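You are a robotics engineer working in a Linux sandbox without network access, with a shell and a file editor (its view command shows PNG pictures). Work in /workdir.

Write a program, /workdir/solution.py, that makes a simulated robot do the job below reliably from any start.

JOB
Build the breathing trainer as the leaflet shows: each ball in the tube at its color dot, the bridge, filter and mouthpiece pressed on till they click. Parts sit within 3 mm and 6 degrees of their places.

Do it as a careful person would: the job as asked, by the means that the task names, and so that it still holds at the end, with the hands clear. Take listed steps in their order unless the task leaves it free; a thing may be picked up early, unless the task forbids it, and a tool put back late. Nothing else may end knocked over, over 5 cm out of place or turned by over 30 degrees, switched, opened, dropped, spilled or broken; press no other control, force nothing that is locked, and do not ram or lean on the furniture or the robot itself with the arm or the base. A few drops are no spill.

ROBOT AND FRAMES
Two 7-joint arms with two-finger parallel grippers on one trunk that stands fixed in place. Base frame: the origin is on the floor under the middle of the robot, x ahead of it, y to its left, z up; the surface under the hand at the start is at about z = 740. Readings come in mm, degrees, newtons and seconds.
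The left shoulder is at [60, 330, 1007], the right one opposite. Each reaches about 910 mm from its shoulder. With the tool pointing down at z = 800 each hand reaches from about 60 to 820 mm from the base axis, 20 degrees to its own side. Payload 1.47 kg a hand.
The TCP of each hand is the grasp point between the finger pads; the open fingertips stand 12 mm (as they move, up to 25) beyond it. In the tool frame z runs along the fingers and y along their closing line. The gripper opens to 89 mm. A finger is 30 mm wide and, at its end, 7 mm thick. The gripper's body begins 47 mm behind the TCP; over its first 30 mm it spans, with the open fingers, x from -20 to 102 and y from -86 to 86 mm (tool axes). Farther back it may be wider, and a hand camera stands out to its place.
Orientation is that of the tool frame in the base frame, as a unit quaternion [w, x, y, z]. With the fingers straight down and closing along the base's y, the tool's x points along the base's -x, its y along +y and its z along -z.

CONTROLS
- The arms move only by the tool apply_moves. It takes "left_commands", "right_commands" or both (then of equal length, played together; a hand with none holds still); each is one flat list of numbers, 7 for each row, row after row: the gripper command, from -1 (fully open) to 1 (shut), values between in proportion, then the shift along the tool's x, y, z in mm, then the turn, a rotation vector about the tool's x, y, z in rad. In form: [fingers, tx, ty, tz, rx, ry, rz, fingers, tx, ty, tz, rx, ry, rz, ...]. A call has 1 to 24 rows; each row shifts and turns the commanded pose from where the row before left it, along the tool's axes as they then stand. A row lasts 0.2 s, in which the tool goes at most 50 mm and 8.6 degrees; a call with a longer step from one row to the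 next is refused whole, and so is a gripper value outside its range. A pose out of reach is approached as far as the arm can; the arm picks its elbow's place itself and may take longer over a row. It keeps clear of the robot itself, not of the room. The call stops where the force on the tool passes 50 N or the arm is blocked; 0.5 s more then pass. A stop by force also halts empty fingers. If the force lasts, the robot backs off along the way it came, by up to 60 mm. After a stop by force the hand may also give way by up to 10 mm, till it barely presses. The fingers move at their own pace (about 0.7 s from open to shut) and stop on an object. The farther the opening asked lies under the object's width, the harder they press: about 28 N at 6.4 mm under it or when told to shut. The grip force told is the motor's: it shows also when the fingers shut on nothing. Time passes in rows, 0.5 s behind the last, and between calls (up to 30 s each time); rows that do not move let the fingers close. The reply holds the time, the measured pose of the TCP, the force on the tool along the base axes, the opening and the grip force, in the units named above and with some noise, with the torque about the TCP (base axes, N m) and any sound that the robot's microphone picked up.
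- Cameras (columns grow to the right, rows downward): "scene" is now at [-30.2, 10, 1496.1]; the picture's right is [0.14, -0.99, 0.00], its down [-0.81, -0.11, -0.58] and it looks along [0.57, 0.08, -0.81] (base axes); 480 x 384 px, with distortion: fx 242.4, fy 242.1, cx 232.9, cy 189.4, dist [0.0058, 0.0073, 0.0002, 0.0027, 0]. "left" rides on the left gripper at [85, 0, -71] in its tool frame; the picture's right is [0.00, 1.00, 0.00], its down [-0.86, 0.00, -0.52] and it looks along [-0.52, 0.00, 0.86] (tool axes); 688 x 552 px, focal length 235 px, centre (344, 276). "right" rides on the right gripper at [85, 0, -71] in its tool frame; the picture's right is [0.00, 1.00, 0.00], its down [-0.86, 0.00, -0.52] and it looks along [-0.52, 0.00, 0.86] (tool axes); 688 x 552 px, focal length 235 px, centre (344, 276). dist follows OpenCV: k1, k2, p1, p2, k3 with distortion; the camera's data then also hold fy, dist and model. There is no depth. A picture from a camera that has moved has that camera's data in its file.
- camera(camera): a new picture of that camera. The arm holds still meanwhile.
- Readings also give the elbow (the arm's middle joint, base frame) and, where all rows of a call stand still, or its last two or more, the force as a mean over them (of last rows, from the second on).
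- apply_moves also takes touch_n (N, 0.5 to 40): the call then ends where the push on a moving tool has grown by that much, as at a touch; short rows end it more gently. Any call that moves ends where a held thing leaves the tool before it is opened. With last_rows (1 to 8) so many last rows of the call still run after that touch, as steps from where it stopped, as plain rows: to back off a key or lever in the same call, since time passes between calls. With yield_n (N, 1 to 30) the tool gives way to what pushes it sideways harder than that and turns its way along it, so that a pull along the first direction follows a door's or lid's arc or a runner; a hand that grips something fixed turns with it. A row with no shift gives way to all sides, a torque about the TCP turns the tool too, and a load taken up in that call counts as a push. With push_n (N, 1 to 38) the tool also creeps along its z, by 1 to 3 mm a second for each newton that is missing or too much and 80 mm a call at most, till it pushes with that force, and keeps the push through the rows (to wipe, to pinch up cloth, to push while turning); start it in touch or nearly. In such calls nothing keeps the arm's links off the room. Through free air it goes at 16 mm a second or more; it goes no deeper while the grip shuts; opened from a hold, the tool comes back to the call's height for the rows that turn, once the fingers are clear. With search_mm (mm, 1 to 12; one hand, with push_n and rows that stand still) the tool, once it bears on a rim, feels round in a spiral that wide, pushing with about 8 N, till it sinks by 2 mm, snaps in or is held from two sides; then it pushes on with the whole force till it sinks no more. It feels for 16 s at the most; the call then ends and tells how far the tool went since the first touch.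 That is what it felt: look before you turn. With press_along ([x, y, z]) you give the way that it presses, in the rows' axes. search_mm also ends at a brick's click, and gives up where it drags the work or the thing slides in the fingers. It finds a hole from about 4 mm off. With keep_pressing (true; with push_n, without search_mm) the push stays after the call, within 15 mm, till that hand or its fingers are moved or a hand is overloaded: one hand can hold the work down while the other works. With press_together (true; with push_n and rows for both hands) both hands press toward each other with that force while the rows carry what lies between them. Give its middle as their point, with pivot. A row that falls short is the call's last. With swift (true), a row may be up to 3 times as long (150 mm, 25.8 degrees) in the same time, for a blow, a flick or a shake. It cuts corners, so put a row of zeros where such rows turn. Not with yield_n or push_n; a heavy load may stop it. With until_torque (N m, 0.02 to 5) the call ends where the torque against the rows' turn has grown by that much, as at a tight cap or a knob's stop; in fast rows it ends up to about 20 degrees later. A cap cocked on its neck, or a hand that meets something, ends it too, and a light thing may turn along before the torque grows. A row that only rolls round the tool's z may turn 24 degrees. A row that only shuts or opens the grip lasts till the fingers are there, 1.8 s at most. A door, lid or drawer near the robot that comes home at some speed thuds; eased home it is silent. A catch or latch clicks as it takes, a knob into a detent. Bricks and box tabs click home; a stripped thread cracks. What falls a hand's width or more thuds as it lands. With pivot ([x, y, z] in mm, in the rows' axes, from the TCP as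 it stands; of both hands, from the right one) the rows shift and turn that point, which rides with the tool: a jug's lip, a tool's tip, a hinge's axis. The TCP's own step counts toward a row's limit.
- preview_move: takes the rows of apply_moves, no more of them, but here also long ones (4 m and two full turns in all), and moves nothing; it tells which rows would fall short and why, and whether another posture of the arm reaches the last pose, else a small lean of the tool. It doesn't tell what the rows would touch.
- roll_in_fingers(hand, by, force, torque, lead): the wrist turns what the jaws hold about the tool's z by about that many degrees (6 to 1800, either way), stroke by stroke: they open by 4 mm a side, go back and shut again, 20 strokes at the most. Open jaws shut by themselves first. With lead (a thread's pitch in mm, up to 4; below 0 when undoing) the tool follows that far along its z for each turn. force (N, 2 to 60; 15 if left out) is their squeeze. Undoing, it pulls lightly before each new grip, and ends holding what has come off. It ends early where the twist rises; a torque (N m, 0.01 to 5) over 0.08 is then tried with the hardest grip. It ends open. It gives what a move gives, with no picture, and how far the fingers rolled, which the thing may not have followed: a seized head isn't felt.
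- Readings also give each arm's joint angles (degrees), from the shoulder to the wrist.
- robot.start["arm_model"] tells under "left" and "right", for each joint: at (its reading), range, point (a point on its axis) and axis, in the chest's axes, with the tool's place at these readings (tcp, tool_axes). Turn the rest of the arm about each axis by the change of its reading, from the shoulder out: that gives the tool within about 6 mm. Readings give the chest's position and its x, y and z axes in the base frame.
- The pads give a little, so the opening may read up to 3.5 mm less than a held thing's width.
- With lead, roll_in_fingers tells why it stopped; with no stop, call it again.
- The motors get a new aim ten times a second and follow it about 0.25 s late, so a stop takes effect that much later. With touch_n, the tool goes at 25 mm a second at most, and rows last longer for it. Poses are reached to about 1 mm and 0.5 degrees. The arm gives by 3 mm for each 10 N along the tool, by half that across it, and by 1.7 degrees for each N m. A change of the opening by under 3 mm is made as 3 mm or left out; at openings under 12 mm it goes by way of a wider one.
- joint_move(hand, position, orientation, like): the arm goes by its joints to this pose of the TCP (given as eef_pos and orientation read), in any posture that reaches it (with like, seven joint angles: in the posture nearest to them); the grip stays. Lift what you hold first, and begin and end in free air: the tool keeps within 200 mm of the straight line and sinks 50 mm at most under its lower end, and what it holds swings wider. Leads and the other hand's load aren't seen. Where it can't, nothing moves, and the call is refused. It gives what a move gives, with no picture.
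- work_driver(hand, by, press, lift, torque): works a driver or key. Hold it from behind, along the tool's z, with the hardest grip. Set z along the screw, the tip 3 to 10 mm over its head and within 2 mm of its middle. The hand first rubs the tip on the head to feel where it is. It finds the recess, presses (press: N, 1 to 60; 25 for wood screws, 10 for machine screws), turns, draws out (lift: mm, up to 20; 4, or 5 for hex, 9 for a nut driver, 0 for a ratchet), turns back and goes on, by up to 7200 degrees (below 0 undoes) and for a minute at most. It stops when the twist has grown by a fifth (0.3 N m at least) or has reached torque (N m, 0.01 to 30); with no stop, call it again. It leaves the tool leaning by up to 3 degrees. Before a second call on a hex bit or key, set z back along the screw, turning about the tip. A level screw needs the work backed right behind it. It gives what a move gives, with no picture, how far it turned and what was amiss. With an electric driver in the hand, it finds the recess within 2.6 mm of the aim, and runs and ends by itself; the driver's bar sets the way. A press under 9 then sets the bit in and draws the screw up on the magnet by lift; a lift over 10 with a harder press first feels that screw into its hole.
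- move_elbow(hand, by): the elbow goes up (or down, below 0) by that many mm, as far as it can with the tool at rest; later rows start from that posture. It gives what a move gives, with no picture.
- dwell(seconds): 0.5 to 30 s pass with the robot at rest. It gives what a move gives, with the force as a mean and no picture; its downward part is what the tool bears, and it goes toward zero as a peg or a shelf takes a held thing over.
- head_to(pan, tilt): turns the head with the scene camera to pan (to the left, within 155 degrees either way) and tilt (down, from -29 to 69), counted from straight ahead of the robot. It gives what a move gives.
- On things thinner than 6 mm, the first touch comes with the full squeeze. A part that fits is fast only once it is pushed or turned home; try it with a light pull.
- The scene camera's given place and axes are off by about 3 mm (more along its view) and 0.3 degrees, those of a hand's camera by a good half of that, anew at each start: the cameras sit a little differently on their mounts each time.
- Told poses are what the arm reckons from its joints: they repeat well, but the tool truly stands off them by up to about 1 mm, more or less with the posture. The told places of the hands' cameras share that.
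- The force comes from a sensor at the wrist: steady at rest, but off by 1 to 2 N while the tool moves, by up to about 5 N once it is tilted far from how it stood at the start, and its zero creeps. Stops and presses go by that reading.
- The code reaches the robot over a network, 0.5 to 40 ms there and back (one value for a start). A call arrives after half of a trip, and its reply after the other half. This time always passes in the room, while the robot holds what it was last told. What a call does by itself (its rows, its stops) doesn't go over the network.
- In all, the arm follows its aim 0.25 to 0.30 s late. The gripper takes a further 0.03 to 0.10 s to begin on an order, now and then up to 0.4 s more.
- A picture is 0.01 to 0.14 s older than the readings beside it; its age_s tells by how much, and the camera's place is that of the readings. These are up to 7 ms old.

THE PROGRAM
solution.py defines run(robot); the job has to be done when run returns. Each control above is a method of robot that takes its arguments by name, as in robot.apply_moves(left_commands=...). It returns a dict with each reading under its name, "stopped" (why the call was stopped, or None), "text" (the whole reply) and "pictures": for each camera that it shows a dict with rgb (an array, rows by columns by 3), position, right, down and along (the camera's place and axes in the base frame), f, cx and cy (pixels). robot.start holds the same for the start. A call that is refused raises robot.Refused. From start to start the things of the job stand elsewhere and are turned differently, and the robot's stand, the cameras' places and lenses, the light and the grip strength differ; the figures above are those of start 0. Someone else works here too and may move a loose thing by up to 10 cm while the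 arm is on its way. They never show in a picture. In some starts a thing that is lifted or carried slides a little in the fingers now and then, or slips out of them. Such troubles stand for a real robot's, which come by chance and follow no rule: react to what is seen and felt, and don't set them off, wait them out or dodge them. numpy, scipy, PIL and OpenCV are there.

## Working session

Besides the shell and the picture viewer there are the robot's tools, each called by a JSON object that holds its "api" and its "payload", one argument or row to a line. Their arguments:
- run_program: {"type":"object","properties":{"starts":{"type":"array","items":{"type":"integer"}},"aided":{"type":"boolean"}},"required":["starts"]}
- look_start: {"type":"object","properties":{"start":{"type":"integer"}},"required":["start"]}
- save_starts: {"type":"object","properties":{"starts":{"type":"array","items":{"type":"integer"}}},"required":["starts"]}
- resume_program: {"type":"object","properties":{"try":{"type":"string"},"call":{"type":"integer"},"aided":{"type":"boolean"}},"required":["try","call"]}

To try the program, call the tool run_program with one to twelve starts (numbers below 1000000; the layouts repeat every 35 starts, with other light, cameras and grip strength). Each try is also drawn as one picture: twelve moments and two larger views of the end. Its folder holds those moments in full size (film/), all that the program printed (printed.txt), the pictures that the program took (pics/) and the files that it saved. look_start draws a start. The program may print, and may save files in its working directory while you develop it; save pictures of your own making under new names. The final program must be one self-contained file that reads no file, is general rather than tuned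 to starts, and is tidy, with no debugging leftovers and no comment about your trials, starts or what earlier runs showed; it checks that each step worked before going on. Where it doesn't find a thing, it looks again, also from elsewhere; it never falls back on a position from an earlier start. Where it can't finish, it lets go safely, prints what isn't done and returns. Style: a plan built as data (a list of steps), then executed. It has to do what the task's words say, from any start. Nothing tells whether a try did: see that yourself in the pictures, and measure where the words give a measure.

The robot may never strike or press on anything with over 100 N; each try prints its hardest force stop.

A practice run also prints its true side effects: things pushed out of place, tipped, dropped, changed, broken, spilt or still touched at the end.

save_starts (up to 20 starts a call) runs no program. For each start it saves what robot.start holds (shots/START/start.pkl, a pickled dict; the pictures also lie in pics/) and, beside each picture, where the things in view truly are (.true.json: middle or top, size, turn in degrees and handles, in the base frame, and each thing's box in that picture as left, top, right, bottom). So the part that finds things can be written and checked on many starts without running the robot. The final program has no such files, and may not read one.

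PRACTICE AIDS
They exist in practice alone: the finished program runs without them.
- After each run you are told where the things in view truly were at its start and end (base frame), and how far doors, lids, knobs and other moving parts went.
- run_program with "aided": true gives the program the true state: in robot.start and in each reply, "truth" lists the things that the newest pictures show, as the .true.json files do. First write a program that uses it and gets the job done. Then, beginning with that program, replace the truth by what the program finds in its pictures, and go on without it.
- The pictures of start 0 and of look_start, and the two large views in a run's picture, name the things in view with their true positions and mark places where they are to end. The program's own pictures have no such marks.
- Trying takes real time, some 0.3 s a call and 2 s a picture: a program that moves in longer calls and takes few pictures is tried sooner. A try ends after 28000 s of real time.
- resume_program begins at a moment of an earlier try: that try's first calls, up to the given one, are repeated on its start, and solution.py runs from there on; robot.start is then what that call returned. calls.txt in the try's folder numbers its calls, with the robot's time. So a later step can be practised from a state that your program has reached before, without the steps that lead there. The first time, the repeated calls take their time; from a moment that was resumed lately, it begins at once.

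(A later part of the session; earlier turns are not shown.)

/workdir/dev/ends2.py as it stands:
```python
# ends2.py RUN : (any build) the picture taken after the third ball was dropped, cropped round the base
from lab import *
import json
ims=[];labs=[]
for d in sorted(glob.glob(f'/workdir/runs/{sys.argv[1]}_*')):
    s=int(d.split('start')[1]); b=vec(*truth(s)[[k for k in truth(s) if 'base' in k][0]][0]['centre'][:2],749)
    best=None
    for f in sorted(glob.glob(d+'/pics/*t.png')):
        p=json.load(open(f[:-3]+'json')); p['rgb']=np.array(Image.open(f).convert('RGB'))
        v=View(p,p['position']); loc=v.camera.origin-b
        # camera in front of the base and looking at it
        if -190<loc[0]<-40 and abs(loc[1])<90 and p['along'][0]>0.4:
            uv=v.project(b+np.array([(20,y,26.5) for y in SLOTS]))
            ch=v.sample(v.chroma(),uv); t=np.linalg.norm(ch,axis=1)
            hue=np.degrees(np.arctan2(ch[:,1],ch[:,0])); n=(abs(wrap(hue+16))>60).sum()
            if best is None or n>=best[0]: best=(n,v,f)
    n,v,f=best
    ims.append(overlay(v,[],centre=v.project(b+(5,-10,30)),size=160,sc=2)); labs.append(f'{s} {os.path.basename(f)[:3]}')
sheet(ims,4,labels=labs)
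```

{"api": "run_program", "payload": {
  "starts": [492,497,498,500,504,505,511,512,516,520,523,524]
}}

```text
start 492: the program ran to its end; ended at 440 s after 335 calls; force stops 0; side effects: none; picture: runs/043_start492/film.png
truly, at the start (base frame, mm): air tube middle [534.0, 66.0, 801.0], turned -135.0 degrees; float ball middle [337.0, -203.0, 760.0], turned 123.0 degrees; air tube middle [470.0, 190.0, 801.0], turned -90.0 degrees; float ball middle [326.0, 166.0, 760.0], turned -104.0 degrees; air tube middle [430.0, 83.0, 801.0], turned 88.0 degrees; float ball middle [291.0, -112.0, 751.0], turned 63.0 degrees; top bridge middle [351.0, 36.0, 759.0], turned -100.0 degrees; air filter middle [410.0, -160.0, 768.0], turned -166.0 degrees; hose mouthpiece middle [533.0, -205.0, 762.0], turned 110.0 degrees; trainer base middle [458.0, -30.0, 809.0], turned -90.0 degrees; trainer kit board middle [440.0, -30.0, 750.0], turned -90.0 degrees; day cup middle [510.0, -424.0, 755.0], turned -90.0 degrees; day cup middle [580.0, -403.0, 755.0], turned -90.0 degrees
truly, at the end (base frame, mm): air tube middle [480.0, -46.0, 818.0], turned -120.0 degrees; air tube middle [479.0, -81.0, 817.0], turned -76.0 degrees; float ball middle [480.0, -47.0, 776.0], turned -135.0 degrees; air tube middle [480.0, -13.0, 817.0], turned 117.0 degrees; float ball middle [479.0, -81.0, 776.0], turned 62.0 degrees; top bridge middle [480.0, -30.0, 873.0], turned -90.0 degrees; air filter middle [436.0, 21.0, 785.0], turned -151.0 degrees; hose mouthpiece middle [437.0, 22.0, 833.0], turned -90.0 degrees; day cup middle [510.0, -424.0, 755.0], turned -90.0 degrees; day cup middle [510.0, -497.0, 755.0], turned -90.0 degrees; day cup middle [580.0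, -403.0, 755.0], turned -90.0 degrees; day cup middle [580.0, -475.0, 755.0], turned -90.0 degrees; day cup middle [510.0, -570.0, 755.0], turned -90.0 degrees; day cup middle [580.0, -547.0, 755.0], turned -90.0 degrees; timer battery middle [660.0, -417.0, 769.0], turned -90.0 degrees; timer battery middle [660.0, -463.0, 769.0], turned -90.0 degrees

start 497: the program ran to its end; ended at 446 s after 342 calls; force stops 0; side effects: none; picture: runs/043_start497/film.png
truly, at the start (base frame, mm): air tube middle [485.0, 222.0, 801.0], turned -7.0 degrees; float ball middle [261.0, -113.0, 760.0], turned 110.0 degrees; air tube middle [389.0, 282.0, 801.0], turned -94.0 degrees; float ball middle [314.0, 303.0, 760.0], turned -113.0 degrees; air tube middle [348.0, 223.0, 801.0], turned -171.0 degrees; float ball middle [242.0, -61.0, 751.0], turned -175.0 degrees; top bridge middle [281.0, 38.0, 759.0], turned 38.0 degrees; air filter middle [405.0, -70.0, 768.0], turned -90.0 degrees; hose mouthpiece middle [509.0, -147.0, 762.0], turned 114.0 degrees; trainer base middle [408.0, 70.0, 809.0], turned -90.0 degrees; day cup middle [530.0, -303.0, 755.0], turned -90.0 degrees; breathing trainer leaflet middle [753.0, 35.0, 873.0], turned -81.0 degrees; trainer kit board middle [390.0, 70.0, 750.0], turned -90.0 degrees; timer battery middle [610.0, -317.0, 769.0], turned -90.0 degrees; day cup middle [460.0, -324.0, 755.0], turned -90.0 degrees; battery block middle [610.0, -340.0, 749.0], turned -90.0 degrees
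truly, at the end (base frame, mm): air tube middle [430.0, 53.0, 817.0], turned -5.0 degrees; float ball middle [429.0, 86.0, 776.0], turned 154.0 degrees; air tube middle [431.0, 18.0, 817.0], turned -92.0 degrees; float ball middle [430.0, 53.0, 776.0], turned 143.0 degrees; air tube middle [430.0, 86.0, 817.0], turned -140.0 degrees; top bridge middle [429.0, 70.0, 873.0], turned 91.0 degrees; air filter middle [385.0, 120.0, 785.0], turned 166.0 degrees; hose mouthpiece middle [385.0, 121.0, 834.0], turned -87.0 degrees; day cup middle [460.0, -324.0, 755.0], turned -90.0 degrees; day cup middle [460.0, -397.0, 755.0], turned -90.0 degrees; day cup middle [460.0, -470.0, 755.0], turned -90.0 degrees; day cup middle [530.0, -375.0, 755.0], turned -90.0 degrees; day cup middle [530.0, -303.0, 755.0], turned -90.0 degrees; day cup middle [530.0, -447.0, 755.0], turned -90.0 degrees; timer battery middle [610.0, -363.0, 769.0], turned -90.0 degrees; timer battery middle [610.0, -317.0, 769.0], turned -90.0 degrees

start 498: the program ran to its end; ended at 498 s after 384 calls; force stops 0; side effects: none; picture: runs/043_start498/film.png
truly, at the start (base frame, mm): air tube middle [490.0, 47.0, 801.0], turned 27.0 degrees; float ball middle [391.0, -323.0, 760.0], turned 51.0 degrees; air tube middle [442.0, 127.0, 801.0], turned 102.0 degrees; float ball middle [368.0, 143.0, 760.0], turned -27.0 degrees; air tube middle [415.0, 47.0, 801.0], turned 78.0 degrees; float ball middle [399.0, -187.0, 760.0], turned 180.0 degrees; top bridge middle [355.0, -60.0, 759.0], turned -90.0 degrees; air filter middle [466.0, -196.0, 768.0], turned -3.0 degrees; hose mouthpiece middle [583.0, -234.0, 760.0], turned 61.0 degrees; trainer base middle [458.0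, -80.0, 809.0], turned -90.0 degrees; trainer kit board middle [440.0, -80.0, 750.0], turned -90.0 degrees; day cup middle [580.0, -453.0, 755.0], turned -90.0 degrees; day cup middle [510.0, -474.0, 755.0], turned -90.0 degrees; timer battery middle [660.0, -467.0, 769.0], turned -90.0 degrees; day cup middle [580.0, -525.0, 755.0], turned -90.0 degrees; battery block middle [660.0, -490.0, 749.0], turned -90.0 degrees
truly, at the end (base frame, mm): air tube middle [478.0, -64.0, 817.0], turned 56.0 degrees; float ball middle [479.0, -64.0, 776.0], turned 127.0 degrees; air tube middle [479.0, -131.0, 817.0], turned 117.0 degrees; float ball middle [479.0, -97.0, 776.0], turned -117.0 degrees; air tube middle [479.0, -97.0, 817.0], turned 109.0 degrees; float ball middle [480.0, -131.0, 776.0], turned -90.0 degrees; top bridge middle [479.0, -80.0, 873.0], turned -90.0 degrees; air filter middle [434.0, -30.0, 785.0], turned -76.0 degrees; hose mouthpiece middle [434.0, -29.0, 834.0], turned 89.0 degrees; day cup middle [510.0, -474.0, 755.0], turned -90.0 degrees; day cup middle [510.0, -547.0, 755.0], turned -90.0 degrees; day cup middle [580.0, -453.0, 755.0], turned -90.0 degrees; day cup middle [580.0, -525.0, 755.0], turned -90.0 degrees; trainer base middle [459.0, -80.0, 809.0], turned -90.0 degrees; trainer kit board middle [440.0, -80.0, 750.0], turned -90.0 degrees; day cup middle [510.0, -620.0, 755.0], turned -90.0 degrees

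start 500: the program ran to its end; ended at 465 s after 348 calls; force stops 0; side effects: none; picture: runs/043_start500/film.png
truly, at the start (base frame, mm): air tube middle [513.0, 98.0, 801.0], turned 77.0 degrees; float ball middle [407.0, -191.0, 760.0], turned -179.0 degrees; air tube middle [470.0, 190.0, 801.0], turned -90.0 degrees; float ball middle [335.0, 201.0, 760.0], turned -176.0 degrees; air tube middle [430.0, 80.0, 801.0], turned -134.0 degrees; float ball middle [322.0, -128.0, 760.0], turned 116.0 degrees; top bridge middle [346.0, 63.0, 759.0], turned 91.0 degrees; air filter middle [455.0, -170.0, 768.0], turned -90.0 degrees; hose mouthpiece middle [572.0, -167.0, 761.0], turned 90.0 degrees; trainer base middle [458.0, -30.0, 809.0], turned -90.0 degrees; trainer kit board middle [440.0, -30.0, 750.0], turned -90.0 degrees
truly, at the end (base frame, mm): air tube middle [480.0, -47.0, 817.0], turned 92.0 degrees; air tube middle [480.0, -81.0, 817.0], turned -76.0 degrees; float ball middle [480.0, -47.0, 776.0], turned 78.0 degrees; air tube middle [481.0, -13.0, 817.0], turned -105.0 degrees; float ball middle [480.0, -80.0, 776.0], turned 174.0 degrees; top bridge middle [481.0, -30.0, 873.0], turned 90.0 degrees; air filter middle [437.0, 22.0, 785.0], turned 164.0 degrees; hose mouthpiece middle [437.0, 22.0, 834.0], turned -90.0 degrees; day cup middle [510.0, -424.0, 755.0], turned -90.0 degrees; day cup middle [510.0, -497.0, 755.0], turned -90.0 degrees; day cup middle [580.0, -403.0, 755.0], turned -90.0 degrees; day cup middle [580.0, -475.0, 755.0], turned -90.0 degrees; day cup middle [510.0, -570.0, 755.0], turned -90.0 degrees; day cup middle [580.0, -547.0, 755.0], turned -90.0 degrees; timer battery middle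 [660.0, -417.0, 769.0], turned -90.0 degrees; timer battery middle [660.0, -463.0, 769.0], turned -90.0 degrees

start 504: the program ran to its end; ended at 435 s after 346 calls; force stops 0; side effects: none; picture: runs/043_start504/film.png
truly, at the start (base frame, mm): air tube middle [483.0, 134.0, 801.0], turned 149.0 degrees; float ball middle [326.0, -218.0, 760.0], turned 127.0 degrees; air tube middle [419.0, 206.0, 801.0], turned -179.0 degrees; float ball middle [281.0, 242.0, 760.0], turned 36.0 degrees; air tube middle [350.0, 155.0, 801.0], turned -162.0 degrees; float ball middle [261.0, -111.0, 760.0], turned -45.0 degrees; top bridge middle [315.0, 12.0, 759.0], turned -72.0 degrees; air filter middle [385.0, -132.0, 768.0], turned 140.0 degrees; hose mouthpiece middle [475.0, -219.0, 761.0], turned 153.0 degrees; trainer base middle [408.0, 20.0, 809.0], turned -90.0 degrees; trainer kit board middle [390.0, 20.0, 750.0], turned -90.0 degrees; breathing trainer leaflet middle [736.0, 48.0, 873.0], turned -103.0 degrees; day cup middle [460.0, -374.0, 755.0], turned -90.0 degrees; day cup middle [530.0, -353.0, 755.0], turned -90.0 degrees
truly, at the end (base frame, mm): air tube middle [430.0, 37.0, 817.0], turned 180.0 degrees; float ball middle [430.0, 37.0, 776.0], turned -127.0 degrees; air tube middle [430.0, -31.0, 817.0], turned -165.0 degrees; float ball middle [430.0, 4.0, 776.0], turned -83.0 degrees; air tube middle [430.0, 3.0, 817.0], turned -133.0 degrees; float ball middle [431.0, -31.0, 776.0], turned 1.0 degrees; top bridge middle [430.0, 20.0, 873.0], turned -89.0 degrees; air filter middle [385.0, 70.0, 785.0], turned 156.0 degrees; hose mouthpiece middle [386.0, 71.0, 834.0], turned 90.0 degrees; day cup middle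 [460.0, -374.0, 755.0], turned -90.0 degrees; day cup middle [460.0, -447.0, 755.0], turned -90.0 degrees; day cup middle [530.0, -353.0, 755.0], turned -90.0 degrees; day cup middle [530.0, -425.0, 755.0], turned -90.0 degrees; day cup middle [460.0, -520.0, 755.0], turned -90.0 degrees; day cup middle [530.0, -497.0, 755.0], turned -90.0 degrees; timer battery middle [610.0, -367.0, 769.0], turned -90.0 degrees

start 505: the program ran to its end; ended at 456 s after 354 calls; force stops 0; side effects: none; picture: runs/043_start505/film.png
truly, at the start (base frame, mm): air tube middle [510.0, 183.0, 801.0], turned -104.0 degrees; float ball middle [308.0, -147.0, 760.0], turned -129.0 degrees; air tube middle [451.0, 307.0, 801.0], turned -51.0 degrees; float ball middle [327.0, 255.0, 760.0], turned 31.0 degrees; air tube middle [387.0, 204.0, 801.0], turned 117.0 degrees; float ball middle [349.0, -111.0, 760.0], turned -2.0 degrees; top bridge middle [355.0, 90.0, 759.0], turned -90.0 degrees; air filter middle [443.0, -103.0, 768.0], turned 6.0 degrees; hose mouthpiece middle [515.0, -231.0, 753.0], turned -58.0 degrees; trainer base middle [458.0, 70.0, 809.0], turned -90.0 degrees; trainer kit board middle [440.0, 70.0, 750.0], turned -90.0 degrees; day cup middle [510.0, -324.0, 755.0], turned -90.0 degrees; day cup middle [580.0, -303.0, 755.0], turned -90.0 degrees; timer battery middle [660.0, -317.0, 769.0], turned -90.0 degrees; day cup middle [580.0, -375.0, 755.0], turned -90.0 degrees; day cup middle [510.0, -397.0, 755.0], turned -90.0 degrees
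truly, at the end (base frame, mm): air tube middle [481.0, 87.0, 817.0], turned -76.0 degrees; air tube middle [480.0, 19.0, 817.0], turned -52.0 degrees; air tube middle [480.0, 53.0, 817.0], turned 131.0 degrees; top bridge middle [481.0, 70.0, 873.0], turned -90.0 degrees; air filter middle [437.0, 122.0, 785.0], turned 66.0 degrees; hose mouthpiece middle [437.0, 123.0, 834.0], turned -92.0 degrees; day cup middle [510.0, -397.0, 755.0], turned -90.0 degrees; day cup middle [510.0, -324.0, 755.0], turned -90.0 degrees; day cup middle [510.0, -470.0, 755.0], turned -90.0 degrees; day cup middle [580.0, -375.0, 755.0], turned -90.0 degrees; day cup middle [580.0, -303.0, 755.0], turned -90.0 degrees; day cup middle [580.0, -447.0, 755.0], turned -90.0 degrees; timer battery middle [660.0, -363.0, 769.0], turned -90.0 degrees; timer battery middle [660.0, -317.0, 769.0], turned -90.0 degrees; trainer base middle [461.0, 70.0, 809.0], turned -91.0 degrees; trainer kit board middle [440.0, 70.0, 750.0], turned -90.0 degrees

start 511: the program ran to its end; ended at 483 s after 388 calls; force stops 0; side effects: none; picture: runs/043_start511/film.png
truly, at the start (base frame, mm): air tube middle [501.0, 160.0, 801.0], turned 62.0 degrees; float ball middle [359.0, -201.0, 760.0], turned 105.0 degrees; air tube middle [420.0, 240.0, 801.0], turned -90.0 degrees; float ball middle [351.0, 206.0, 760.0], turned -110.0 degrees; air tube middle [375.0, 145.0, 801.0], turned -22.0 degrees; float ball middle [265.0, -155.0, 760.0], turned -150.0 degrees; top bridge middle [308.0, -34.0, 759.0], turned 89.0 degrees; air filter middle [417.0, -155.0, 768.0], turned -141.0 degrees; hose mouthpiece middle [481.0, -256.0, 757.0], turned 40.0 degrees; trainer base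 middle [408.0, 20.0, 809.0], turned -90.0 degrees; trainer kit board middle [390.0, 20.0, 750.0], turned -90.0 degrees; day cup middle [460.0, -374.0, 755.0], turned -90.0 degrees; day cup middle [530.0, -353.0, 755.0], turned -90.0 degrees; timer battery middle [610.0, -367.0, 769.0], turned -90.0 degrees; day cup middle [530.0, -425.0, 755.0], turned -90.0 degrees; breathing trainer leaflet middle [745.0, -36.0, 873.0], turned -102.0 degrees
truly, at the end (base frame, mm): air tube middle [429.0, 4.0, 817.0], turned 76.0 degrees; float ball middle [430.0, 38.0, 776.0], turned 176.0 degrees; air tube middle [430.0, -30.0, 817.0], turned -90.0 degrees; float ball middle [430.0, 4.0, 776.0], turned 85.0 degrees; air tube middle [429.0, 38.0, 817.0], turned 9.0 degrees; top bridge middle [429.0, 21.0, 873.0], turned 90.0 degrees; air filter middle [385.0, 72.0, 785.0], turned -65.0 degrees; hose mouthpiece middle [385.0, 72.0, 834.0], turned -90.0 degrees; day cup middle [460.0, -374.0, 755.0], turned -90.0 degrees; day cup middle [460.0, -447.0, 755.0], turned -90.0 degrees; day cup middle [530.0, -353.0, 755.0], turned -90.0 degrees; day cup middle [530.0, -425.0, 755.0], turned -90.0 degrees; day cup middle [460.0, -520.0, 755.0], turned -90.0 degrees; day cup middle [530.0, -497.0, 755.0], turned -90.0 degrees; timer battery middle [610.0, -367.0, 769.0], turned -90.0 degrees; timer battery middle [610.0, -413.0, 769.0], turned -90.0 degrees
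green ball in its tube: something is in the way of the right hand

start 512: the program ran to its end; ended at 463 s after 356 calls; force stops 0; side effects: none; picture: runs/043_start512/film.png
truly, at the start (base frame, mm): air tube middle [507.0, 249.0, 801.0], turned -115.0 degrees; float ball middle [240.0, -111.0, 751.0], turned -179.0 degrees; air tube middle [420.0, 290.0, 801.0], turned -90.0 degrees; float ball middle [260.0, 301.0, 760.0], turned 164.0 degrees; air tube middle [399.0, 180.0, 801.0], turned 35.0 degrees; float ball middle [287.0, -56.0, 760.0], turned 56.0 degrees; top bridge middle [277.0, 149.0, 759.0], turned 72.0 degrees; air filter middle [401.0, -95.0, 768.0], turned -134.0 degrees; hose mouthpiece middle [433.0, -176.0, 762.0], turned -175.0 degrees; trainer base middle [408.0, 70.0, 809.0], turned -90.0 degrees; trainer kit board middle [390.0, 70.0, 750.0], turned -90.0 degrees; breathing trainer leaflet middle [736.0, 74.0, 873.0], turned -107.0 degrees; day cup middle [460.0, -324.0, 755.0], turned -90.0 degrees; day cup middle [530.0, -303.0, 755.0], turned -90.0 degrees
truly, at the end (base frame, mm): air tube middle [430.0, 53.0, 817.0], turned -116.0 degrees; air tube middle [430.0, 19.0, 817.0], turned -91.0 degrees; air tube middle [430.0, 87.0, 817.0], turned 65.0 degrees; top bridge middle [430.0, 70.0, 873.0], turned 90.0 degrees; air filter middle [386.0, 121.0, 785.0], turned -122.0 degrees; hose mouthpiece middle [386.0, 122.0, 833.0], turned 89.0 degrees; day cup middle [460.0, -397.0, 755.0], turned -90.0 degrees; day cup middle [460.0, -324.0, 755.0], turned -90.0 degrees; day cup middle [460.0, -470.0, 755.0], turned -90.0 degrees; day cup middle [530.0, -375.0, 755.0], turned -90.0 degrees; day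 cup middle [530.0, -303.0, 755.0], turned -90.0 degrees; day cup middle [530.0, -447.0, 755.0], turned -90.0 degrees; timer battery middle [610.0, -363.0, 769.0], turned -90.0 degrees; timer battery middle [610.0, -317.0, 769.0], turned -90.0 degrees; battery block middle [610.0, -340.0, 749.0], turned -90.0 degrees; day cup middle [603.0, -450.0, 755.0], turned -90.0 degrees

start 516: the program ran to its end; ended at 455 s after 337 calls; force stops 0; side effects: none; picture: runs/043_start516/film.png
truly, at the start (base frame, mm): air tube middle [523.0, 133.0, 801.0], turned 80.0 degrees; float ball middle [328.0, -303.0, 751.0], turned 167.0 degrees; air tube middle [420.0, 190.0, 801.0], turned -90.0 degrees; float ball middle [336.0, 187.0, 760.0], turned 131.0 degrees; air tube middle [375.0, 120.0, 801.0], turned -90.0 degrees; float ball middle [287.0, -139.0, 760.0], turned -8.0 degrees; top bridge middle [305.0, -10.0, 759.0], turned -90.0 degrees; air filter middle [391.0, -158.0, 768.0], turned 138.0 degrees; hose mouthpiece middle [467.0, -339.0, 753.0], turned -170.0 degrees; trainer base middle [408.0, -30.0, 809.0], turned -90.0 degrees; trainer kit board middle [390.0, -30.0, 750.0], turned -90.0 degrees; breathing trainer leaflet middle [707.0, 54.0, 873.0], turned -93.0 degrees
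truly, at the end (base frame, mm): air tube middle [430.0, -47.0, 817.0], turned 95.0 degrees; air tube middle [430.0, -80.0, 817.0], turned -75.0 degrees; air tube middle [430.0, -13.0, 818.0], turned -60.0 degrees; float ball middle [430.0, -80.0, 776.0], turned 52.0 degrees; top bridge middle [430.0, -30.0, 873.0], turned -90.0 degrees; air filter middle [386.0, 22.0, 785.0], turned 153.0 degrees; hose mouthpiece middle [386.0, 22.0, 834.0], turned 90.0 degrees; day cup middle [460.0, -424.0, 755.0], turned -90.0 degrees; day cup middle [460.0, -497.0, 755.0], turned -90.0 degrees; day cup middle [530.0, -403.0, 755.0], turned -90.0 degrees; day cup middle [530.0, -475.0, 755.0], turned -90.0 degrees; day cup middle [460.0, -570.0, 755.0], turned -90.0 degrees; timer battery middle [610.0, -417.0, 769.0], turned -90.0 degrees; day cup middle [530.0, -547.0, 755.0], turned -90.0 degrees; timer battery middle [610.0, -463.0, 769.0], turned -90.0 degrees; battery block middle [610.0, -440.0, 749.0], turned -90.0 degrees

start 520: the program ran to its end; ended at 462 s after 347 calls; force stops 0; side effects: none; picture: runs/043_start520/film.png
truly, at the start (base frame, mm): air tube middle [534.0, 43.0, 801.0], turned -65.0 degrees; float ball middle [344.0, -288.0, 760.0], turned 161.0 degrees; air tube middle [470.0, 190.0, 801.0], turned -90.0 degrees; float ball middle [342.0, 155.0, 760.0], turned -132.0 degrees; air tube middle [425.0, 120.0, 801.0], turned -90.0 degrees; float ball middle [324.0, -182.0, 760.0], turned 41.0 degrees; top bridge middle [350.0, 17.0, 759.0], turned -124.0 degrees; air filter middle [471.0, -154.0, 768.0], turned 16.0 degrees; hose mouthpiece middle [537.0, -231.0, 762.0], turned 90.0 degrees; trainer base middle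 [458.0, -30.0, 809.0], turned -90.0 degrees; trainer kit board middle [440.0, -30.0, 750.0], turned -90.0 degrees
truly, at the end (base frame, mm): air tube middle [479.0, -14.0, 817.0], turned -34.0 degrees; float ball middle [479.0, -14.0, 776.0], turned -125.0 degrees; air tube middle [479.0, -81.0, 817.0], turned -76.0 degrees; float ball middle [479.0, -47.0, 776.0], turned -162.0 degrees; air tube middle [479.0, -48.0, 817.0], turned -75.0 degrees; float ball middle [479.0, -81.0, 776.0], turned 70.0 degrees; top bridge middle [479.0, -30.0, 873.0], turned -90.0 degrees; air filter middle [436.0, 21.0, 785.0], turned -90.0 degrees; hose mouthpiece middle [436.0, 23.0, 833.0], turned -90.0 degrees; day cup middle [510.0, -424.0, 755.0], turned -90.0 degrees; day cup middle [510.0, -497.0, 755.0], turned -90.0 degrees; day cup middle [580.0, -403.0, 755.0], turned -90.0 degrees; day cup middle [580.0, -475.0, 755.0], turned -90.0 degrees; day cup middle [510.0, -570.0, 755.0], turned -90.0 degrees; day cup middle [580.0, -547.0, 755.0], turned -90.0 degrees; timer battery middle [660.0, -417.0, 769.0], turned -90.0 degrees

start 523: the program ran to its end; ended at 466 s after 368 calls; force stops 0; side effects: none; picture: runs/043_start523/film.png
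truly, at the start (base frame, mm): air tube middle [504.0, 10.0, 801.0], turned -102.0 degrees; float ball middle [307.0, -308.0, 760.0], turned 96.0 degrees; air tube middle [377.0, 113.0, 801.0], turned 58.0 degrees; float ball middle [281.0, 94.0, 760.0], turned -61.0 degrees; air tube middle [352.0, 32.0, 801.0], turned -158.0 degrees; float ball middle [271.0, -221.0, 760.0], turned -160.0 degrees; top bridge middle [305.0, -60.0, 759.0], turned -90.0 degrees; air filter middle [377.0, -205.0, 768.0], turned 71.0 degrees; hose mouthpiece middle [437.0, -360.0, 757.0], turned -152.0 degrees; trainer base middle [408.0, -80.0, 809.0], turned -90.0 degrees; trainer kit board middle [390.0, -80.0, 750.0], turned -90.0 degrees; day cup middle [460.0, -474.0, 755.0], turned -90.0 degrees; day cup middle [530.0, -453.0, 755.0], turned -90.0 degrees; timer battery middle [610.0, -467.0, 769.0], turned -90.0 degrees; day cup middle [460.0, -547.0, 755.0], turned -90.0 degrees; day cup middle [530.0, -525.0, 755.0], turned -90.0 degrees
truly, at the end (base frame, mm): air tube middle [431.0, -95.0, 817.0], turned -74.0 degrees; air tube middle [432.0, -129.0, 817.0], turned 89.0 degrees; float ball middle [431.0, -95.0, 776.0], turned -105.0 degrees; air tube middle [430.0, -62.0, 817.0], turned -110.0 degrees; float ball middle [432.0, -129.0, 776.0], turned -114.0 degrees; top bridge middle [431.0, -78.0, 873.0], turned -89.0 degrees; air filter middle [386.0, -28.0, 785.0], turned 102.0 degrees; hose mouthpiece middle [386.0, -28.0, 834.0], turned -90.0 degrees; day cup middle [460.0, -474.0, 755.0], turned -90.0 degrees; day cup middle [530.0, -453.0, 755.0], turned -90.0 degrees; day cup middle [460.0, -547.0, 755.0], turned -90.0 degrees; day cup middle [530.0, -525.0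, 755.0], turned -90.0 degrees; timer battery middle [610.0, -467.0, 769.0], turned -90.0 degrees; trainer base middle [411.0, -79.0, 809.0], turned -89.0 degrees; day cup middle [460.0, -620.0, 755.0], turned -90.0 degrees; timer battery middle [610.0, -513.0, 769.0], turned -90.0 degrees

start 524: the program ran to its end; ended at 490 s after 379 calls; force stops 0; side effects: none; picture: runs/043_start524/film.png
truly, at the start (base frame, mm): air tube middle [470.0, 154.0, 801.0], turned 118.0 degrees; float ball middle [320.0, -180.0, 760.0], turned -90.0 degrees; air tube middle [404.0, 222.0, 801.0], turned 93.0 degrees; float ball middle [268.0, 203.0, 760.0], turned 169.0 degrees; air tube middle [337.0, 162.0, 801.0], turned 164.0 degrees; float ball middle [320.0, -120.0, 760.0], turned -90.0 degrees; top bridge middle [293.0, -19.0, 759.0], turned 62.0 degrees; air filter middle [413.0, -139.0, 768.0], turned -93.0 degrees; hose mouthpiece middle [516.0, -265.0, 753.0], turned 20.0 degrees; trainer base middle [408.0, 20.0, 809.0], turned -90.0 degrees; breathing trainer leaflet middle [728.0, 139.0, 873.0], turned -95.0 degrees; trainer kit board middle [390.0, 20.0, 750.0], turned -90.0 degrees
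truly, at the end (base frame, mm): air tube middle [430.0, 37.0, 817.0], turned 148.0 degrees; float ball middle [430.0, 38.0, 776.0], turned -30.0 degrees; air tube middle [430.0, -31.0, 817.0], turned 109.0 degrees; float ball middle [429.0, 3.0, 776.0], turned 110.0 degrees; air tube middle [429.0, 3.0, 817.0], turned -165.0 degrees; float ball middle [430.0, -31.0, 776.0], turned -30.0 degrees; top bridge middle [429.0, 20.0, 873.0], turned 90.0 degrees; air filter middle [385.0, 71.0, 785.0], turned -93.0 degrees; hose mouthpiece middle [385.0, 72.0, 833.0], turned -90.0 degrees; day cup middle [460.0, -374.0, 755.0], turned -90.0 degrees; day cup middle [460.0, -447.0, 755.0], turned -90.0 degrees; day cup middle [530.0, -353.0, 755.0], turned -90.0 degrees; day cup middle [530.0, -425.0, 755.0], turned -90.0 degrees; day cup middle [460.0, -520.0, 755.0], turned -90.0 degrees; day cup middle [530.0, -497.0, 755.0], turned -90.0 degrees; timer battery middle [610.0, -367.0, 769.0], turned -90.0 degrees
```

```bash
cd /workdir
dev/py dev/ends2.py 043; cat runs/043_start511/printed.txt; ls runs/043_start511/pics/*.png | xargs -n1 basename | tr '\n' ' ' | sed 's/.png//g'
```

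```text
green ball in its tube: something is in the way of the right hand
000_left 000_right 000_scene 003_scene 009_left 013_left 022_right 026_right 032_right 036_right 048_right 065_left 077_left 081_left 105_left 111_left 123_left 127_left 146_left 152_left 163_left 167_left 181_left 188_right 199_right 209_right 217_left 228_left 237_left 245_right 256_right 260_right 267_left 271_left 279_right 284_right 295_right 304_right 309_right 320_right 339_right 344_right 355_right 359_right 383_right 388_right 399_right 403_right 425_right 
```

View /tmp/m.png

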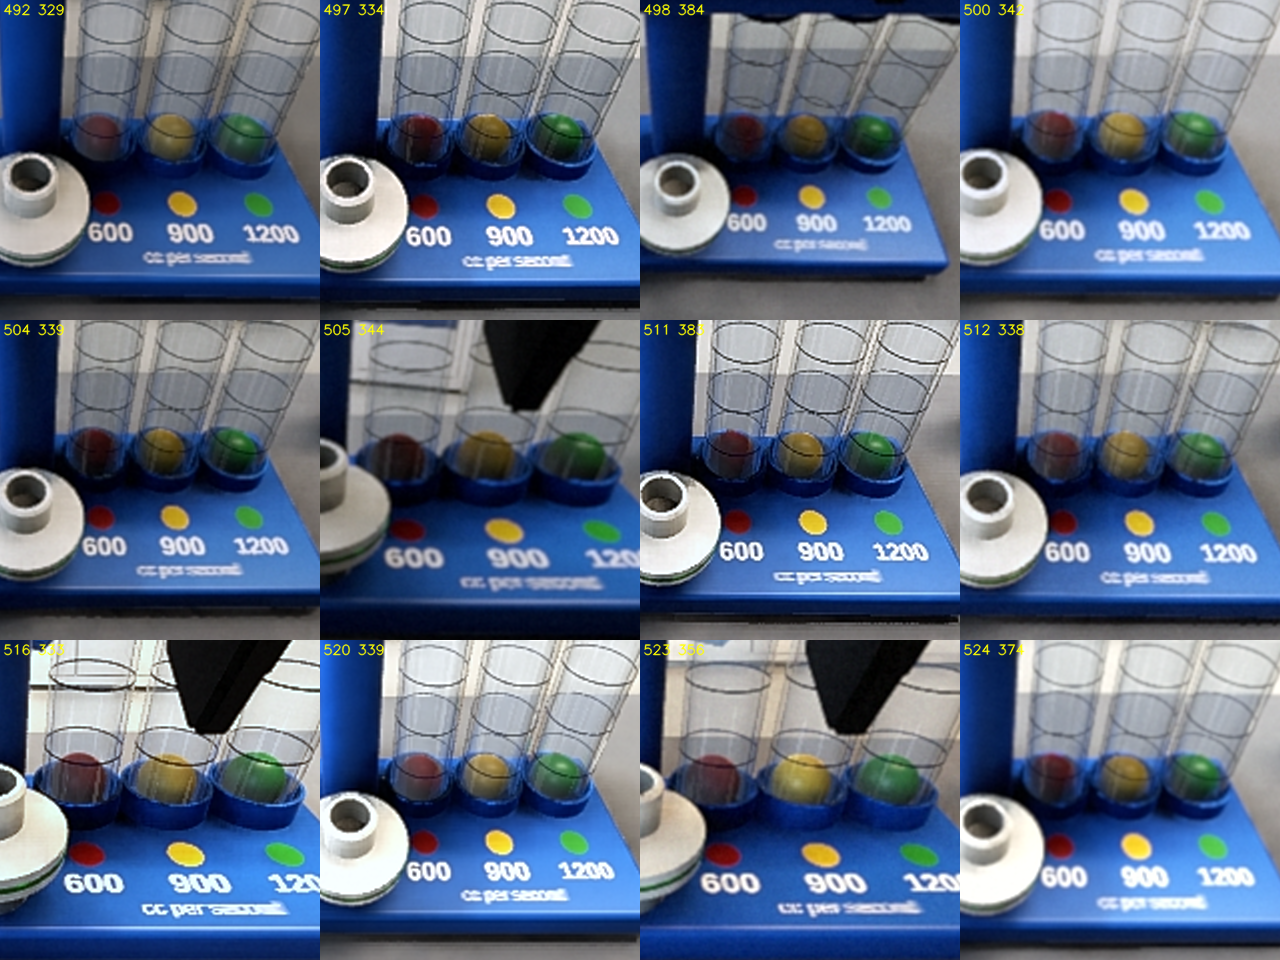

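```bash
cd /workdir && cmp solution.py dev/final_v3.py && echo same && wc -l solution.py && python3 -m py_compile solution.py && echo compiles; grep -n -i -E "open\(|dbg|truth|pickle|imwrite|imread" solution.py | head; echo ---; cat runs/043_start511/printed.txt | head -60; echo ---; sed -n 236,266p runs/043_start511/calls.txt | cut -c1-220; ls runs/043_start511/pics | tail -50
```

```text
same
1734 solution.py
compiles
---
green ball in its tube: something is in the way of the right hand
---
236 307.2 s camera
237 307.2 s preview_move
238 309.8 s apply_moves
239 310.8 s dwell
240 310.8 s camera
241 316.6 s apply_moves
242 317.4 s joint_move
243 317.4 s preview_move
244 318.6 s apply_moves
245 321.5 s apply_moves
246 322.5 s dwell
247 322.5 s camera
248 323.2 s preview_move
249 323.9 s apply_moves
250 325.4 s apply_moves
251 326.5 s dwell
252 326.5 s camera
253 327.1 s preview_move
254 327.9 s apply_moves
255 329.0 s apply_moves
256 331.3 s apply_moves
257 332.3 s apply_moves
258 333.2 s apply_moves
259 336.4 s apply_moves
260 337.1 s apply_moves
261 338.1 s dwell
262 338.1 s camera
263 339.4 s apply_moves
264 340.5 s apply_moves
265 341.5 s dwell
266 342.4 s apply_moves
199_right.json
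199_right.png
209_right.json
209_right.png
217_left.json
217_left.png
228_left.json
228_left.png
237_left.json
237_left.png
245_right.json
245_right.png
256_right.json
256_right.png
260_right.json
260_right.png
267_left.json
267_left.png
271_left.json
271_left.png
279_right.json
279_right.png
284_right.json
284_right.png
295_right.json
295_right.png
304_right.json
304_right.png
309_right.json
309_right.png
320_right.json
320_right.png
339_right.json
339_right.png
344_right.json
344_right.png
355_right.json
355_right.png
359_right.json
359_right.png
383_right.json
383_right.png
388_right.json
388_right.png
399_right.json
399_right.png
403_right.json
403_right.png
425_right.json
425_right.png
```

```bash
cd /workdir && for d in runs/042_start* runs/043_start*; do echo "== $d"; cat $d/printed.txt | cut -c1-200 | head -12; done
```

```text
== runs/042_start490
== runs/042_start491
== runs/042_start494
== runs/042_start495
== runs/042_start496
== runs/042_start499
tube at the red dot: the left arm stopped in row 14 (left hand): the held thing left the tool; the commanded pose is now the measured one
== runs/042_start502
== runs/042_start503
standing parts up: the mouthpiece is not where it was
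== runs/042_start508
== runs/042_start513
standing parts up: the right arm stopped in row 8 (right hand): the held thing left the tool; the commanded pose is now the measured one
== runs/042_start517
== runs/042_start519
== runs/043_start492
== runs/043_start497
== runs/043_start498
== runs/043_start500
== runs/043_start504
== runs/043_start505
== runs/043_start511
green ball in its tube: something is in the way of the right hand
== runs/043_start512
== runs/043_start516
== runs/043_start520
== runs/043_start523
== runs/043_start524
```

```bash
cd /workdir && python3 -c "
from PIL import Image
import os
d='runs/043_start511/pics/'
names=['245_right','256_right','260_right','279_right']
ims=[Image.open(d+n+'.png').convert('RGB') for n in names]
w,h=ims[0].size
S=Image.new('RGB',(2*w,2*h))
for i,im in enumerate(ims): S.paste(im,((i%2)*w,(i//2)*h))
S.save('/tmp/s511.png')
"; grep -n "something is in the way" -B14 -A4 solution.py | head -80; cat runs/043_start511/calls.txt | sed -n 225,300p | tr '\n' ';'
```

```text
1332-                return ways[-1]
1333-        return ways[0]
1334-
1335-    def travel(self, goal):
1336-        self.arm.move(*self.route(self.arm, goal, self.arm.width), shift=20 if self.load else 40)
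1337-
1338-    def descend(self, goal, slack=0):
1339-        """Go straight down to the goal, or to just over whatever is met within the slack of it."""
1340-        arm = self.arm
1341-        above = goal.at_height(arm.aim.point[2])
1342-        if np.linalg.norm(above.point - arm.aim.point) + abs(above.yaw - arm.aim.yaw) > 1:
1343-            arm.move(above)
1344-        if arm.feel(goal, 5):
1345-            if arm.tool.origin[2] > goal.point[2] + slack or not slack:
1346:                raise Setback(f'something is in the way of the {arm.name} hand')
1347-            arm.move(arm.aim.shifted(2 * UP))
1348-
1349-    def park(self):
1350-        if self.arm.aim is not self.arm.home:
225 297.5 s camera;226 297.5 s preview_move;227 299.2 s apply_moves;228 300.3 s dwell;229 300.3 s camera;230 302.0 s apply_moves;231 302.7 s joint_move;232 303.5 s apply_moves;233 303.5 s preview_move;234 306.2 s apply_moves;235 307.2 s dwell;236 307.2 s camera;237 307.2 s preview_move;238 309.8 s apply_moves;239 310.8 s dwell;240 310.8 s camera;241 316.6 s apply_moves;242 317.4 s joint_move;243 317.4 s preview_move;244 318.6 s apply_moves;245 321.5 s apply_moves;246 322.5 s dwell;247 322.5 s camera;248 323.2 s preview_move;249 323.9 s apply_moves;250 325.4 s apply_moves;251 326.5 s dwell;252 326.5 s camera;253 327.1 s preview_move;254 327.9 s apply_moves;255 329.0 s apply_moves;256 331.3 s apply_moves;257 332.3 s apply_moves;258 333.2 s apply_moves;259 336.4 s apply_moves;260 337.1 s apply_moves;261 338.1 s dwell;262 338.1 s camera;263 339.4 s apply_moves;264 340.5 s apply_moves;265 341.5 s dwell;266 342.4 s apply_moves;267 343.6 s apply_moves;268 344.3 s apply_moves;269 345.4 s apply_moves;270 346.4 s dwell;271 346.5 s camera;272 346.6 s preview_move;273 347.8 s apply_moves;274 351.1 s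 apply_moves;275 352.1 s dwell;276 352.1 s camera;277 352.3 s preview_move;278 353.1 s apply_moves;279 354.2 s apply_moves;280 356.7 s apply_moves;281 357.9 s apply_moves;282 358.8 s apply_moves;283 360.9 s apply_moves;284 361.7 s apply_moves;285 362.7 s dwell;286 362.7 s camera;287 365.2 s apply_moves;288 366.3 s apply_moves;289 367.4 s dwell;290 369.3 s apply_moves;291 370.4 s apply_moves;292 371.6 s apply_moves;293 372.7 s apply_moves;294 373.8 s apply_moves;295 375.0 s apply_moves;296 376.1 s apply_moves;297 377.1 s dwell;298 378.4 s apply_moves;299 379.4 s apply_moves;300 380.5 s apply_moves;
```

View /tmp/s511.png

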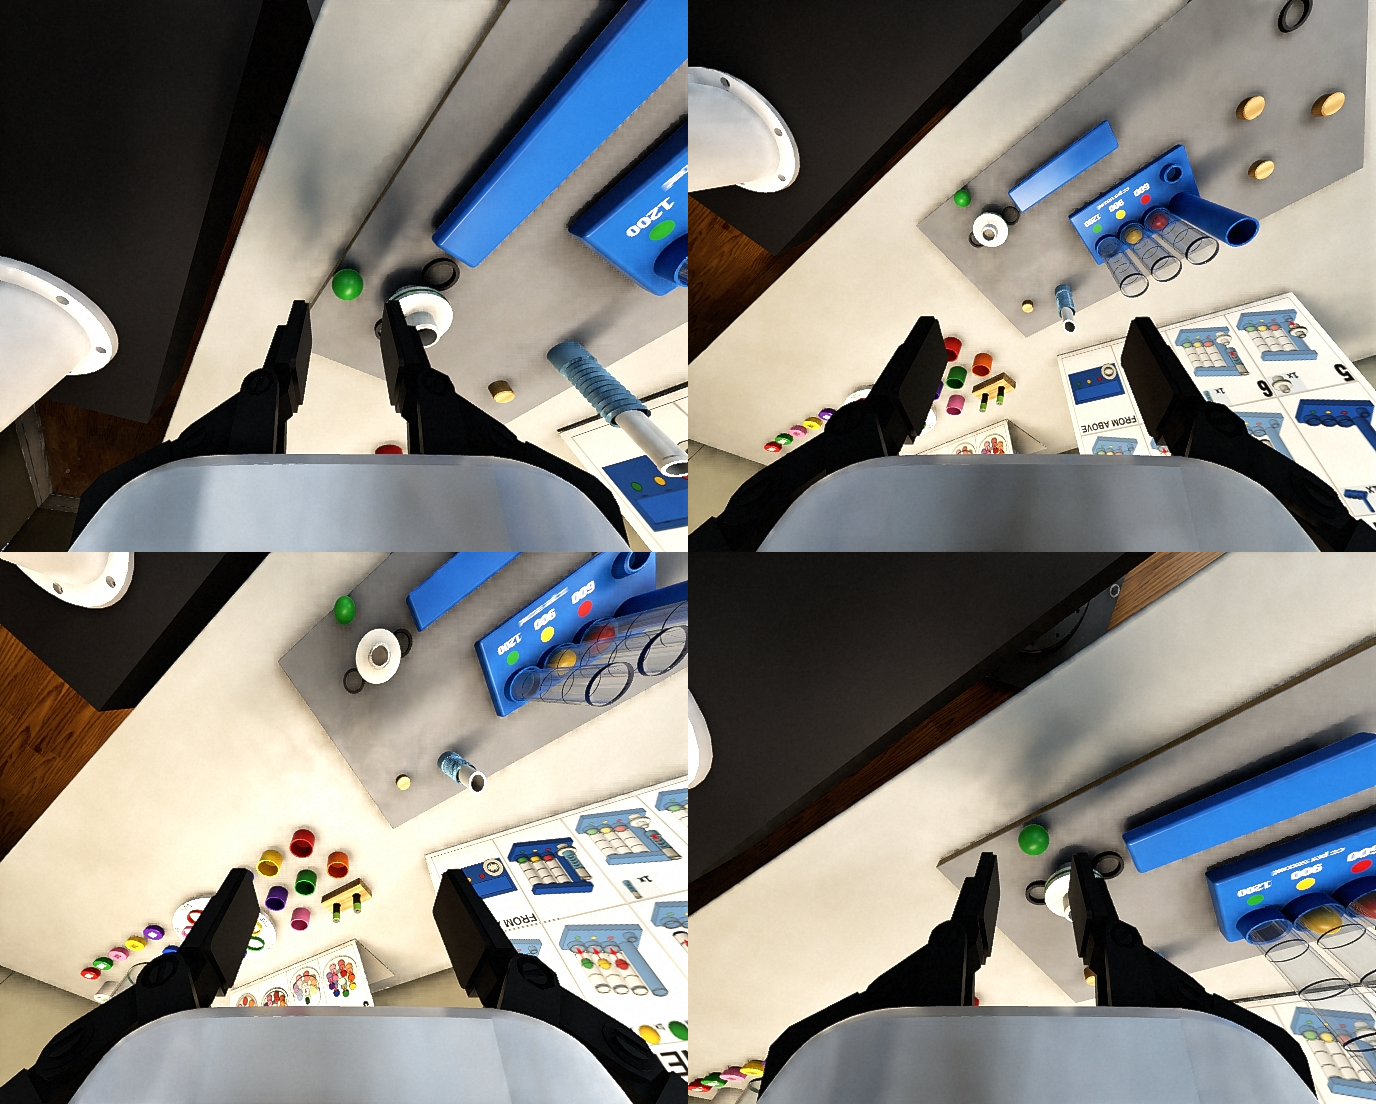

